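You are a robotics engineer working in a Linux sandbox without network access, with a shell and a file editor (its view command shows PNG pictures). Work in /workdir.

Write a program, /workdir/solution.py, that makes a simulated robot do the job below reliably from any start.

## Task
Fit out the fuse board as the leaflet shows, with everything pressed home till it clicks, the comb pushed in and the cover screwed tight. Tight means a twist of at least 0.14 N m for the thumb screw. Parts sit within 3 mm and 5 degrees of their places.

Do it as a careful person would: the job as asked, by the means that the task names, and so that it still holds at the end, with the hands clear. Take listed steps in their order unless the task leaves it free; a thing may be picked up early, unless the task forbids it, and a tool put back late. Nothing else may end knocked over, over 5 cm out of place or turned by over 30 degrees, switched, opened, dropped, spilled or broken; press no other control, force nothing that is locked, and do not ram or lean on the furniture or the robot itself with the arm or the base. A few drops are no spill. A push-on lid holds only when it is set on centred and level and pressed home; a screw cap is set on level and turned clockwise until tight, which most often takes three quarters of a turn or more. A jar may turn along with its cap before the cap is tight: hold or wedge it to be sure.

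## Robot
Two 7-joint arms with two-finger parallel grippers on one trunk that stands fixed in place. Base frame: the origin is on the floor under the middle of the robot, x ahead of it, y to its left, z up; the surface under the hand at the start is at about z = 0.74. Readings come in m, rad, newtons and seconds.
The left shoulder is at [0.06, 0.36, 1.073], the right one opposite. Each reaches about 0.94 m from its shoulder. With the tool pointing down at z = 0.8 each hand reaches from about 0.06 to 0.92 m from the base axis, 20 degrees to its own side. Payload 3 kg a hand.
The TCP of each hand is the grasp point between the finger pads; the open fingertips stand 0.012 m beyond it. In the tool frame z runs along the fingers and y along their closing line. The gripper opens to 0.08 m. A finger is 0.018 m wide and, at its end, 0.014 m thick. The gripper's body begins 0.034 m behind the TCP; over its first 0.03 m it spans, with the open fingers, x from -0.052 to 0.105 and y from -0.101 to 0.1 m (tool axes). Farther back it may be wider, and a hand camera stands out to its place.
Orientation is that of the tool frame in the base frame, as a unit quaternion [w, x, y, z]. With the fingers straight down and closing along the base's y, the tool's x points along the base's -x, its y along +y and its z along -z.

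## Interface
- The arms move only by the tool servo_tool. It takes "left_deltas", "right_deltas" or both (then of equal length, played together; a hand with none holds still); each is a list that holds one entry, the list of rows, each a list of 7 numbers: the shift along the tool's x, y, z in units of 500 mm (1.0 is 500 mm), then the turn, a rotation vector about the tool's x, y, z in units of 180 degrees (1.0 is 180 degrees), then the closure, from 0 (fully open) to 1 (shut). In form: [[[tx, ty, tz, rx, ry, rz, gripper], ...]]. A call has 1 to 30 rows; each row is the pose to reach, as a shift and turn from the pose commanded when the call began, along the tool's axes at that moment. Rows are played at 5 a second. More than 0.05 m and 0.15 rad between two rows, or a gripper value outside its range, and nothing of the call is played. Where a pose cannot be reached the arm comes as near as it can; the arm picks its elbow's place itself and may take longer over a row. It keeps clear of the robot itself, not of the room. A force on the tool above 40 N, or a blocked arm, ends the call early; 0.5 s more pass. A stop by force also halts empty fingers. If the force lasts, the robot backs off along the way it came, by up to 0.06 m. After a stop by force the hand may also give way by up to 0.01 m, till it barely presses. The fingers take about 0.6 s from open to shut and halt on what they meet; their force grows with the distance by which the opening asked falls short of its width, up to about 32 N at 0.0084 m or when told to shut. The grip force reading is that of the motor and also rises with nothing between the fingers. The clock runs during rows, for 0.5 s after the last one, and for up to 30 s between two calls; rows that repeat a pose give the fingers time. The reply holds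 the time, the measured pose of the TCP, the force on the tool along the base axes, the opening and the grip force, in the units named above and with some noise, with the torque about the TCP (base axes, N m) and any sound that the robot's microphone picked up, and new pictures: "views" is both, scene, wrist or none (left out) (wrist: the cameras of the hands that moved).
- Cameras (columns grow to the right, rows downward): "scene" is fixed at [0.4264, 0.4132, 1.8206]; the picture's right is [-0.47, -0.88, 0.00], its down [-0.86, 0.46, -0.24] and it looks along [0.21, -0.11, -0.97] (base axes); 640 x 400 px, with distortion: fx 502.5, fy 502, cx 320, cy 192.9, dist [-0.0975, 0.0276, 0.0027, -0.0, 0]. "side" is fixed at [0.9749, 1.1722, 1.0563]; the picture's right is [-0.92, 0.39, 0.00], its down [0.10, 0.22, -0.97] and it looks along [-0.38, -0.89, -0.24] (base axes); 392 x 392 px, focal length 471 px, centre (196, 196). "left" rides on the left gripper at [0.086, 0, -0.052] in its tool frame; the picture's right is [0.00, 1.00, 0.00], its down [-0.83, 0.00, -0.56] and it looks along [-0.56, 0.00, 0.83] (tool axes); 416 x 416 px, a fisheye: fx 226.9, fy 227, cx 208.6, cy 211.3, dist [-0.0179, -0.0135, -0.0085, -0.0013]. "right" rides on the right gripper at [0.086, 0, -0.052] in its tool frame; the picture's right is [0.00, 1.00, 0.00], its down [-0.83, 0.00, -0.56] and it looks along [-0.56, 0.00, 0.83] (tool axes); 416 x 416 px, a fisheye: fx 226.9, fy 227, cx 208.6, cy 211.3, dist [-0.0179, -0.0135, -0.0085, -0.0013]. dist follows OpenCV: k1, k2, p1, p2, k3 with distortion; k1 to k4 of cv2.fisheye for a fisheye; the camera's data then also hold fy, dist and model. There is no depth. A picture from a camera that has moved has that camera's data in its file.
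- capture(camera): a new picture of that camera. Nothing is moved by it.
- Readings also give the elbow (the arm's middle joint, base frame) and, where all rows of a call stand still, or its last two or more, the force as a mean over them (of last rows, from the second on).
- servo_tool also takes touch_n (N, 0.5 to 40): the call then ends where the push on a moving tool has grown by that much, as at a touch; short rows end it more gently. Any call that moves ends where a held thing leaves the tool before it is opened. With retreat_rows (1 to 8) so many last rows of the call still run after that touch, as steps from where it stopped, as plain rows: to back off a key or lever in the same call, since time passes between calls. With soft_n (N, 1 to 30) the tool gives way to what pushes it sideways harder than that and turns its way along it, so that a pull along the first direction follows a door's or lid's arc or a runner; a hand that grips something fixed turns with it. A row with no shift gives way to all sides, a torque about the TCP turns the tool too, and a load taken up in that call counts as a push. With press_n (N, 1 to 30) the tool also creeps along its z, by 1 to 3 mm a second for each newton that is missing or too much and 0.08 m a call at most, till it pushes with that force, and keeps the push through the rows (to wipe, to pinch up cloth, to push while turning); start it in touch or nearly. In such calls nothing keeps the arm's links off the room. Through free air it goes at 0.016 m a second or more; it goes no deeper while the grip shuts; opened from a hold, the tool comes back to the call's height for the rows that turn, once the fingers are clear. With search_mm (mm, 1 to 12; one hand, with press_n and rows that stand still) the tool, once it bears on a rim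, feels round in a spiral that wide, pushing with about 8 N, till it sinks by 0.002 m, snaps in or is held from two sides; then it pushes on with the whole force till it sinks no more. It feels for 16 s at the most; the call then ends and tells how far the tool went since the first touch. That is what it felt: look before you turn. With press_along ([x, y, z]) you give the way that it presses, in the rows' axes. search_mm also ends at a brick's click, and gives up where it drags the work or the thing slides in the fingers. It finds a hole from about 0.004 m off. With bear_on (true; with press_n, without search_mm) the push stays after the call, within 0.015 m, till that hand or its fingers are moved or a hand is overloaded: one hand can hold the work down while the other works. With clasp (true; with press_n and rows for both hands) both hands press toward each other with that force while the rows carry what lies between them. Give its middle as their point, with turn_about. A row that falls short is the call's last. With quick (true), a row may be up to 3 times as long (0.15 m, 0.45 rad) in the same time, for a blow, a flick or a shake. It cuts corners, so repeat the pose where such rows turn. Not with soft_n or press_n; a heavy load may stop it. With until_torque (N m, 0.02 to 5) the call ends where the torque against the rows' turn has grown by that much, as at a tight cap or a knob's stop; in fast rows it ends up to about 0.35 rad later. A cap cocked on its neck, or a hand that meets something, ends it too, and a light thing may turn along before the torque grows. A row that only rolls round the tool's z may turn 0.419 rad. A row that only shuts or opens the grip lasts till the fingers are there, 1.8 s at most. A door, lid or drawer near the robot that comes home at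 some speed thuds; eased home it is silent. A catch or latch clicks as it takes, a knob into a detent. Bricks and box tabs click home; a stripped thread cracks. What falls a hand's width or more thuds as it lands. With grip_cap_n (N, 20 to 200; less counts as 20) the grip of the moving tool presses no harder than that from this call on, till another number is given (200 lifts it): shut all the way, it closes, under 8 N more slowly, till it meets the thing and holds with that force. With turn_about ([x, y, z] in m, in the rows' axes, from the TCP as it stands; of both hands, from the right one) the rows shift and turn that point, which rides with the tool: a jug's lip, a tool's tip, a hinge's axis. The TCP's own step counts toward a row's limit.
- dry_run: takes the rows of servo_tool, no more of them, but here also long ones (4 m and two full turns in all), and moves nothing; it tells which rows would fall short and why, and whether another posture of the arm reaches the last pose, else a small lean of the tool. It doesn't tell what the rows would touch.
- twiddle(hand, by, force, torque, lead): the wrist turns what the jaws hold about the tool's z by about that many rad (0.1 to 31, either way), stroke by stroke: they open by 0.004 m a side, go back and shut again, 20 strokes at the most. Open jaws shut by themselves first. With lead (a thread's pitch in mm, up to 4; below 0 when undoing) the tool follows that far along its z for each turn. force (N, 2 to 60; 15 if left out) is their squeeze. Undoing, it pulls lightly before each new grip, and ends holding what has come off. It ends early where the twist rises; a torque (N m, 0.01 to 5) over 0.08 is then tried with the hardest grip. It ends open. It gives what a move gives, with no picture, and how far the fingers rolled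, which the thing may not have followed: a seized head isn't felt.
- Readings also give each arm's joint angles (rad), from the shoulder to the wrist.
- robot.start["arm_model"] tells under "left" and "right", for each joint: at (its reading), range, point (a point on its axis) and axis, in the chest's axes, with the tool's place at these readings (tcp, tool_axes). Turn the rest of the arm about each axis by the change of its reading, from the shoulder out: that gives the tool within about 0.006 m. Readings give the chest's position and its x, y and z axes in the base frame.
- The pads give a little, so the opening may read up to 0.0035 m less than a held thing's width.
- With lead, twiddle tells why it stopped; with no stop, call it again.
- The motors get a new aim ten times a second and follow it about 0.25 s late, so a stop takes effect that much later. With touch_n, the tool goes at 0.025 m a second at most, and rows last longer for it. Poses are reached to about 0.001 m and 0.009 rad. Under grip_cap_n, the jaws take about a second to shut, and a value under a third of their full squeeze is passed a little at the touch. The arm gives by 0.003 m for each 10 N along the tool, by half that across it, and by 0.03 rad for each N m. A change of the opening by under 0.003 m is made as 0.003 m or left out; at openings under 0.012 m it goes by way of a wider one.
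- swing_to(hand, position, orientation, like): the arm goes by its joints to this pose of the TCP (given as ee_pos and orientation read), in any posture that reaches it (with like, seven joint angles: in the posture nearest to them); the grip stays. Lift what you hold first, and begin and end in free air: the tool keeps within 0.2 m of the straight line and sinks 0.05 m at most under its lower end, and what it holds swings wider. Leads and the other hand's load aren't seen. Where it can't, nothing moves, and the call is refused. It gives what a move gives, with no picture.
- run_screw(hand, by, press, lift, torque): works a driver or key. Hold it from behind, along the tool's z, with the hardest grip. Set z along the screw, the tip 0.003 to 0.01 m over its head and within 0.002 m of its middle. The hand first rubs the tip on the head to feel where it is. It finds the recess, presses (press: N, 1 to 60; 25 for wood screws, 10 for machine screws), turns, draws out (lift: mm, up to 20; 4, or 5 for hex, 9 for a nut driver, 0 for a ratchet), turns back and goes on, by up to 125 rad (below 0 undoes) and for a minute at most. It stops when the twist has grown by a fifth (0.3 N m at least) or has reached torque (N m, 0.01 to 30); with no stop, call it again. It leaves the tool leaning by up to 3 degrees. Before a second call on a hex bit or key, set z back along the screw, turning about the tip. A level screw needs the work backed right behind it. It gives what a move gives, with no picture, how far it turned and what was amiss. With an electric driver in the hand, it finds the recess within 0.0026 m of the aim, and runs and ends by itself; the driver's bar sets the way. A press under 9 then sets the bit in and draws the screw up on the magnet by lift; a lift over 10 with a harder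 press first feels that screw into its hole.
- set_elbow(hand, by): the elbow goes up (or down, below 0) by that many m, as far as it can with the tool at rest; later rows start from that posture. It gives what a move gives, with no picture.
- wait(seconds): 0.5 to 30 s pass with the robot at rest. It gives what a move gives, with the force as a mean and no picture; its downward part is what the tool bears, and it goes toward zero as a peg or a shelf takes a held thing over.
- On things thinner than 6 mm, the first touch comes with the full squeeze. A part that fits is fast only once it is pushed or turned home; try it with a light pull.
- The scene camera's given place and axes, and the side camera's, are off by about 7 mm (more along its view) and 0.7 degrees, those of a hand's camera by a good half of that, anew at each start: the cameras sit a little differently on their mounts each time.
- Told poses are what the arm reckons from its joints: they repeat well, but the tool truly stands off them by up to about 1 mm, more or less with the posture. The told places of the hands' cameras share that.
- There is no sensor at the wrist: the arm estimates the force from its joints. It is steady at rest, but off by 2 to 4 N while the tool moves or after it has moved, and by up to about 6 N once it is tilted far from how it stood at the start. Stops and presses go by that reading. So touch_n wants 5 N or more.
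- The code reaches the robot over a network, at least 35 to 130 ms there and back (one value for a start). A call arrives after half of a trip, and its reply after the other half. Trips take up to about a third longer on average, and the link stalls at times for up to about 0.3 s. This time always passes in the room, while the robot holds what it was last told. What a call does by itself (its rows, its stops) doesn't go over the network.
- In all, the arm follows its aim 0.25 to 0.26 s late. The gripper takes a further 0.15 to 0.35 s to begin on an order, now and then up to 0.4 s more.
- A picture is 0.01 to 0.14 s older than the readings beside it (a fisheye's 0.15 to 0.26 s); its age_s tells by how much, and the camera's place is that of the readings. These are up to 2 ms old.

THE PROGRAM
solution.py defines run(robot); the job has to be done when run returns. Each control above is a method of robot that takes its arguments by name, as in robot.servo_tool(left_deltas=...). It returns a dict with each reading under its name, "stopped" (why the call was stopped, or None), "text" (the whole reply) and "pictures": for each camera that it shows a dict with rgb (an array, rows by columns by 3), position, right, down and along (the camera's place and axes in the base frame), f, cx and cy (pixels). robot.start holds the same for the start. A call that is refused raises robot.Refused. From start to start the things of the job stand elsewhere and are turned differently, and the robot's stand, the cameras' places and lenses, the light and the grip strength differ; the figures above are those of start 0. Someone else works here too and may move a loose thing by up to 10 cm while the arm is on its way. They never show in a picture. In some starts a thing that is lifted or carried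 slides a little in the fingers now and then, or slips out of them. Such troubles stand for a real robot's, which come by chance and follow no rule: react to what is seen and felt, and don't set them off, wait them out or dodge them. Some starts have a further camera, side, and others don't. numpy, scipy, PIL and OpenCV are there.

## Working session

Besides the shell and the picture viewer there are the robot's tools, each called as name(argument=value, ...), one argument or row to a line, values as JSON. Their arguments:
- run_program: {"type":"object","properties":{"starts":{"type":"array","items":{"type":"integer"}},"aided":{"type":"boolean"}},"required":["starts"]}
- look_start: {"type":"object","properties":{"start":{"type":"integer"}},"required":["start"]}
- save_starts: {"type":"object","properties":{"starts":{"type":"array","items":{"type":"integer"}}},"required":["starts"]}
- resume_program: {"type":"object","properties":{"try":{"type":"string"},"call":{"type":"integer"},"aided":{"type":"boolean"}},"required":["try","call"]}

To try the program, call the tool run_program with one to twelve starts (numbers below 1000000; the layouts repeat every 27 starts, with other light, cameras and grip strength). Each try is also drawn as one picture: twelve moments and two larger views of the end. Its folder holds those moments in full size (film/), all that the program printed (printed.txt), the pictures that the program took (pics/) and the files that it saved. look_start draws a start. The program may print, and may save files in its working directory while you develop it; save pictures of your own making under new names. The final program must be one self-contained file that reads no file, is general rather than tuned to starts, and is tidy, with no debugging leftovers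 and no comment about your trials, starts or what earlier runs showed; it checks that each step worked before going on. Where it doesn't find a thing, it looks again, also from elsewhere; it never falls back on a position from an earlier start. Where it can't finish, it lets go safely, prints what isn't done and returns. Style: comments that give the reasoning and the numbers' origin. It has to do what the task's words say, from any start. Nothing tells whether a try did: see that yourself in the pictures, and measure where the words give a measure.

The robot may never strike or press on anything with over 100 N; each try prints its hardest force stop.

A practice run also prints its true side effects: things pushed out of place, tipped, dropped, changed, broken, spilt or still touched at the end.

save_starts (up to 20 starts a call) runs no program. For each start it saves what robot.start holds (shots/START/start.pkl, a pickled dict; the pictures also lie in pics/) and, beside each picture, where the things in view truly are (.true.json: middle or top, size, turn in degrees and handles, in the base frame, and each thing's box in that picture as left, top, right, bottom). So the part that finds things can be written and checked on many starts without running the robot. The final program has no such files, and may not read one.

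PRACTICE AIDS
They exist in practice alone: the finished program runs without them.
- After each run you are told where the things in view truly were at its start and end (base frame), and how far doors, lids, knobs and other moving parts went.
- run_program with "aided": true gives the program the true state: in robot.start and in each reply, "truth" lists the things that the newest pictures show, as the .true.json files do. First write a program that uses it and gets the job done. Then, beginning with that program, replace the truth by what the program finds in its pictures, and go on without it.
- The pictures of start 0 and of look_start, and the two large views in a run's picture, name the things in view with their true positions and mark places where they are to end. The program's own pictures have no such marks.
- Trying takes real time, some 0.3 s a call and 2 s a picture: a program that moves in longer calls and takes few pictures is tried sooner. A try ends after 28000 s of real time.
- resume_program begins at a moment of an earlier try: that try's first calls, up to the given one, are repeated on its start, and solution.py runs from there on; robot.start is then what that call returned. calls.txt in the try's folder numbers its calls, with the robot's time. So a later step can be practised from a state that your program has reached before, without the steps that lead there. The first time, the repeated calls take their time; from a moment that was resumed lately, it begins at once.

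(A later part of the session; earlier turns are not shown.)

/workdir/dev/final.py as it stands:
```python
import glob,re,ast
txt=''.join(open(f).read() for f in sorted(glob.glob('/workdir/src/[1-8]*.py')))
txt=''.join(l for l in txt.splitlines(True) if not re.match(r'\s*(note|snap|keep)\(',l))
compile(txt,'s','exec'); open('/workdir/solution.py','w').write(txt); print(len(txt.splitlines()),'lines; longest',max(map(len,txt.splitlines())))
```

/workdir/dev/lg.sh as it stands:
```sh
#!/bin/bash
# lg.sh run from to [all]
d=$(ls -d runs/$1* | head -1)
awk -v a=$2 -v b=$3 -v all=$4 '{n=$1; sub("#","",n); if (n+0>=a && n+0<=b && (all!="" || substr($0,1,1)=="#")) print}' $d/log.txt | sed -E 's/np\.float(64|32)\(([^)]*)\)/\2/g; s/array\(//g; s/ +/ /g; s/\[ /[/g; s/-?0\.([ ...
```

View /tmp/v.png

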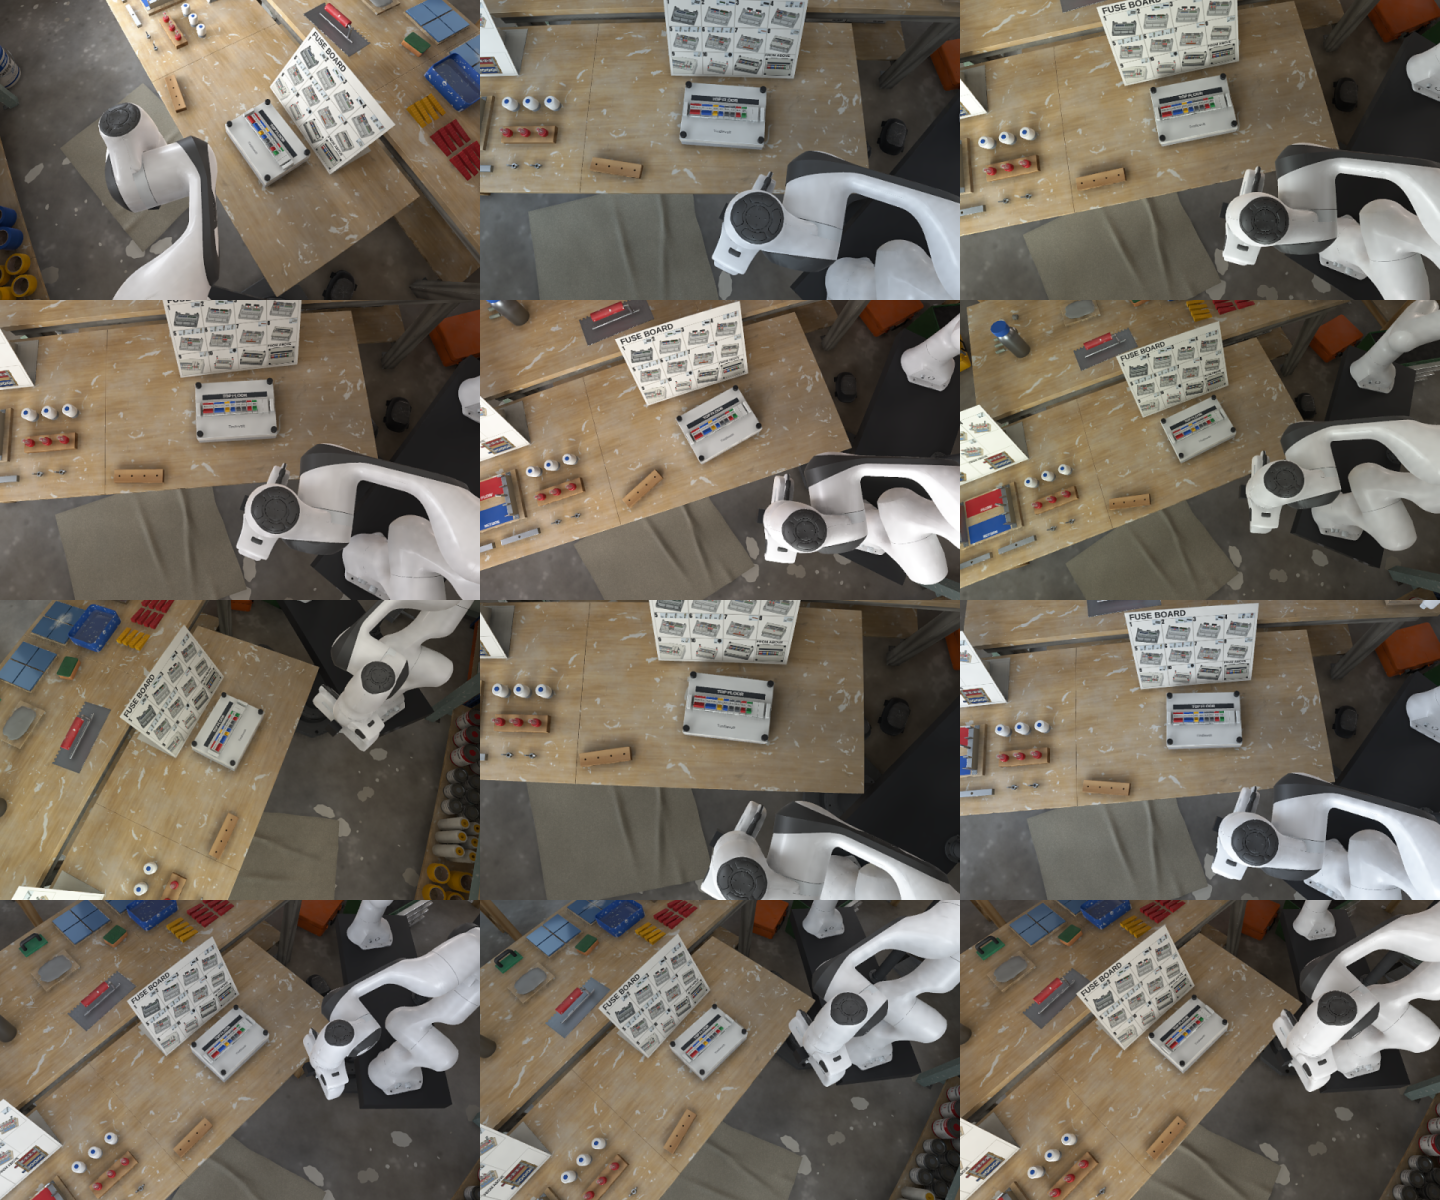

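```bash
cd /workdir; W=200 dev/lg.sh 054_start69 451 460 all; echo; W=200 dev/lg.sh 054_start73 378 392 all; echo; W=170 dev/lg.sh 054_start75 334 395 | grep -v -E "newest|review"
```

```text
 451 servo l t1158 p[840.5 633.9 849.4] f[0.4 1.3 -1.2] o34.0 j[0.4 -0.5 -3. ] 
#452 measure thumb screw 3 m1.24 e0.67 [-0.3 0.5 0 0 0 6.6]
#452 newest m1.24 e0.67 sees=1
 453 servo l t1161 touch_n=8 p[839.3 634.9 802.8] f[1.1 0.5 1.8] o34.0 j[0.4 -0.5 -2.9] 
#454 measure thumb screw 3 m1.18 e0.66 [0.3 0.3 0 0 0 2.7]
#454 newest m1.18 e0.68 sees=1
 455 servo l t1163 touch_n=8 p[839.1 634.3 777.4] f[2.2 0.2 0.7] o34.0 j[0.4 -0.4 -2.8] 
 456 servo l t1164 p[839.2 634.3 777.4] f[1.9 0 1.6] o18.8 j[0.4 -0.4 -2.8] ['row 1 : the force on the tool passed its limit at 40 N (the readings are from after the ']
#456 gripped left opening=18.8 width=19.8 force=[1.4 2.4 1. ]
 457 servo l t1167 p[787.2 555.8 867.2] f[1.6 0.7 -1. ] o18.8 j[0.4 -0.5 -2.6] 
 458 servo l t1171 p[620.8 326. 866.2] f[3.4 3.7 -1.2] o18.8 j[0.2 -0.1 -0.5] 
 459 servo l t1174 p[555.3 234.2 867.3] f[1. 1.8 -0.5] o18.8 j[0.1 0.1 0.4] 
#460 hold thumb screw 3 gain=0.6 e0.71 [-0.3 -0.2 -1.1 1. -0.3 0.2]
#460 measure box m1.1 e0.57 [0.4 0 0 0 0 -0.2]
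#460 newest m1.1 e0.57 sees=1

 379 servo l t719 p[759.9 325.9 869. ] f[-2.4 1.4 1.5] o17.6 j[-0.1 0.1 -0.9] 
#380 measure box m1.31 e0.6 [-0.5 -1.4 0 0 0 0.9]
#380 newest m1.44 e0.65 sees=1
#380 HOME cover 
#380 STATE 14 real=824.79
#380 plan blanking plug 11 hold=(1.8, [0, 0, 18., 180, 0, 0]), 66, 0, None)
 381 servo l t724 p[695.1 479.5 847.4] f[-1.4 1.5 0.4] o65.7 j[-0.5 0.4 0.5] 
#382 measure blanking plug 11 m1.3 e0.69 [-0.4 0.6 0 0 0 -0.3]
#382 newest m1.3 e0.69 sees=1
 383 servo l t728 touch_n=8 p[696. 479.5 782.5] f[-0.7 0.8 0.6] o65.7 j[-0.5 0.5 0.5] 
#384 measure blanking plug 11 m1.15 e0.63 [0.3 -0.4 0 0 0 0 ]
#384 newest m1.07 e0.59 sees=1
 385 servo l t730 touch_n=8 p[694.4 479.9 758.3] f[-0.7 0.2 0 ] o65.7 j[-0.4 0.5 0.5] 
 386 servo l t731 p[694.8 480 758.5] f[-1.7 0.2 2.1] o48.2 j[-0.4 0.5 0.5] ['row 1 : the force on the tool passed its limit at 43 N (the readings are from after the ']
#386 gripped left opening=48.2 width=51.6 force=[-0.2 1.5 1.9]
 387 servo l t733 p[704. 457.2 854.6] f[-0.1 1.6 1.1] o48.0 j[-0.5 0.4 0.6] 
 388 servo l t738 p[672.2 354.8 856.1] f[-0.6 1.7 -0.1] o48.0 j[-0.2 0.2 -0.5] 
 389 servo l t743 p[641.2 253.7 855. ] f[-1. 1.6 -0.1] o47.9 j[0 0 -1.6] 
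 390 servo l t745 p[625.8 202.1 855.5] f[-1. 0.7 -0.1] o47.9 j[0.2 -0.1 -2.1] 
#391 hold blanking plug 11 gain=0.65 e0.41 [-1.1 1.1 -2.1 3.3 1.4 -1.7]
#391 measure box m1.4 e0.6 [0.3 0.6 0 0 0 0.3]
#391 newest m1.4 e0.6 sees=1
 392 servo l t749 touch_n=8 p[625.4 202.1 825.6] f[-1.3 1. -0.7] o47.9 j[0.1 -0.1 -2.1] 

#334 measure cover m1.61 e0.76 [0.1 0.3 0 0 0 0 ]
#336 gripped left opening=11.9 width=11.7 force=[-0.4 1.2 0.1]
#339 hold cover gain=0.35 e0.43 [0.4 0.7 0.9 12.1 -2.2 -0.3]
#339 !! cover has slid in the fingers
#342 !! part has slipped out of the fingers
#350 seek cover found=[(1.1, [704.9, 215.0, 787.0, 6.9, -1.2, -136.3])]
#350 plan cover hold=(1.0, [118.8, 0 , 48. , 125.8, -125.8, 3.2]), 26, 0, None)
#352 measure cover m1.24 e0.69 [0 0 0 0 0 0.2]
#354 measure cover m1.19 e0.67 [0 0.3 0 0 0 -0.1]
#356 gripped left opening=11.9 width=11.7 force=[-0.8 0 -3. ]
#359 hold cover gain=0.46 e0.69 [0.2 0.4 -0.1 0.4 0.3 0.1]
#361 hold cover gain=0.48 e0.65 [-0.6 0.1 4.3 0.4 -0.2 -0.1]
#361 !! cover has slid in the fingers
#364 hold cover gain=0.46 e0.71 [0.2 -0.2 -0.1 1.3 0.1 0.1]
#366 hold cover gain=0.46 e0.66 [0.3 0.5 0.3 0 -0.1 0 ]
#368 lowered proud=20.18 entry=[0 0 0 0 0 0] at=[-0.5 0.3 20.2 -0.2 0.7 0.2]
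#369 hold cover gain=0.46 e0.66 [0.2 -0.7 0.4 -2. -1.1 -0.1]
#372 hold cover gain=0.51 e0.68 [-0.2 0.4 -1. -0.6 1.6 0 ]
#372 felt proud=14.06 at=[-3.5 1.2 14.2 0.4 6.4 0.6]
#372 !! cover did not go in
#376 hold cover gain=0.8 e0.8 [0.1 -0.5 0.4 3.9 0.1 0 ]
#377 set down cover at=[487.5 61.5 732.5 1.6 -3.2 44.6]
#379 plan cover hold=(0.8, [118.8, 13. , 48. , 127.3, -127.3, 0 ]), 26, 0, None)
#382 measure box m1.19 e0.59 [-7.9 1.4 0 0 0 0.7]
#385 measure cover m1.68 e0.79 [-2. -0.2 0 0 0 0 ]
#387 measure cover m1.64 e0.76 [0.2 0.2 0 0 0 -0.1]
#389 gripped left opening=11.9 width=11.7 force=[-1.3 0.1 -2.6]
#393 hold cover gain=0.44 e0.65 [-0.2 0.7 0.6 1.5 -0.5 0.2]
#395 hold cover gain=0.45 e0.6 [0 -0.3 -0.1 0.2 -0.2 -0.1]
```

```bash
cd /workdir && ls && python dev/final.py && python dev/lint.py && wc -l solution.py && diff solution.py /tmp/final_043.py | head -80
```

```text
dev
pics
runs
shots
solution.py
src
start0
2695 lines; longest 120
unused def run 2690
undefined set()
2695 solution.py
2206,2211c2206
<         self.attempt(self.withdraw)
< 
<     def withdraw(self):
<         """Takes the left hand up, and back to its own side."""
<         self.rise(OVER_LEAFLET)
<         self.travel(self.viewpoint(self.arm.points[0] + (0.3, 0.1, 0), OVER_LEAFLET - BENCH, 0))
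---
>         self.attempt(self.rise, OVER_LEAFLET)
2382c2377,2378
<                 self.withdraw()
---
>                 self.rise(OVER_LEAFLET)
>                 self.travel(self.viewpoint(self.arm.points[0] + (0.3, 0.1, 0), OVER_LEAFLET - BENCH, 0))
```

```bash
cd /workdir && grep -n -i -E "trial|debug|\btry [0-9]|start [0-9]|earlier run|runs? [0-9]|truth|aided|open\(|pickle|imwrite|\.save" solution.py | head -20; sed -n 1,40p solution.py; grep -n "print(" solution.py
```

```text
"""Fits out a fuse board as its leaflet shows: bars, plates, breakers, comb, cover, plugs and screws.

The left hand does the work and its camera the looking; the right hand only holds a part while the
left one changes its grip. Every thing is modelled as a few painted solids. Its pose is found by
comparing that model's colours and edges with pictures from several sides, and grips are chosen by
comparing a model of the hand with a height map of the things.

No sequence of moves is fixed. `Job.step` picks the next action from what is known at the moment,
and each action checks its own result by sight, touch or sound. When a check fails, a `Setback` is
raised: what is in doubt is forgotten and looked for again, be it dropped, slid or moved by someone.

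The file runs from the general to the particular: poses, shapes, the kit, the camera, the search,
the arms, the parts, the scene, the choice of grips, and the job.
"""

import collections
import contextlib
import functools
import itertools
import re

import cv2
import numpy as np
from scipy import ndimage
from scipy.spatial.transform import Rotation

MM = 1e-3
DEG = np.pi / 180
UP = np.array([0.0, 0.0, 1.0])
BENCH = 0.74  # height of the bench top, from the task


# --------------------------------------------------------------------------------------
# Poses: 4 x 4 matrices, in metres.
# --------------------------------------------------------------------------------------

def pose(position=(0, 0, 0), turn=(0, 0, 0)):
    """A pose from a position and a rotation vector or matrix."""
    T = np.eye(4)
    T[:3, :3] = turn if np.ndim(turn) == 2 else Rotation.from_rotvec(turn).as_matrix()
2170:            print(f"Setback: {setback}")
2173:            print(f"Setback: {error!r}")
2695:    print("Not done: " + ", ".join(left) if left else "The fuse board is fitted out.")
```

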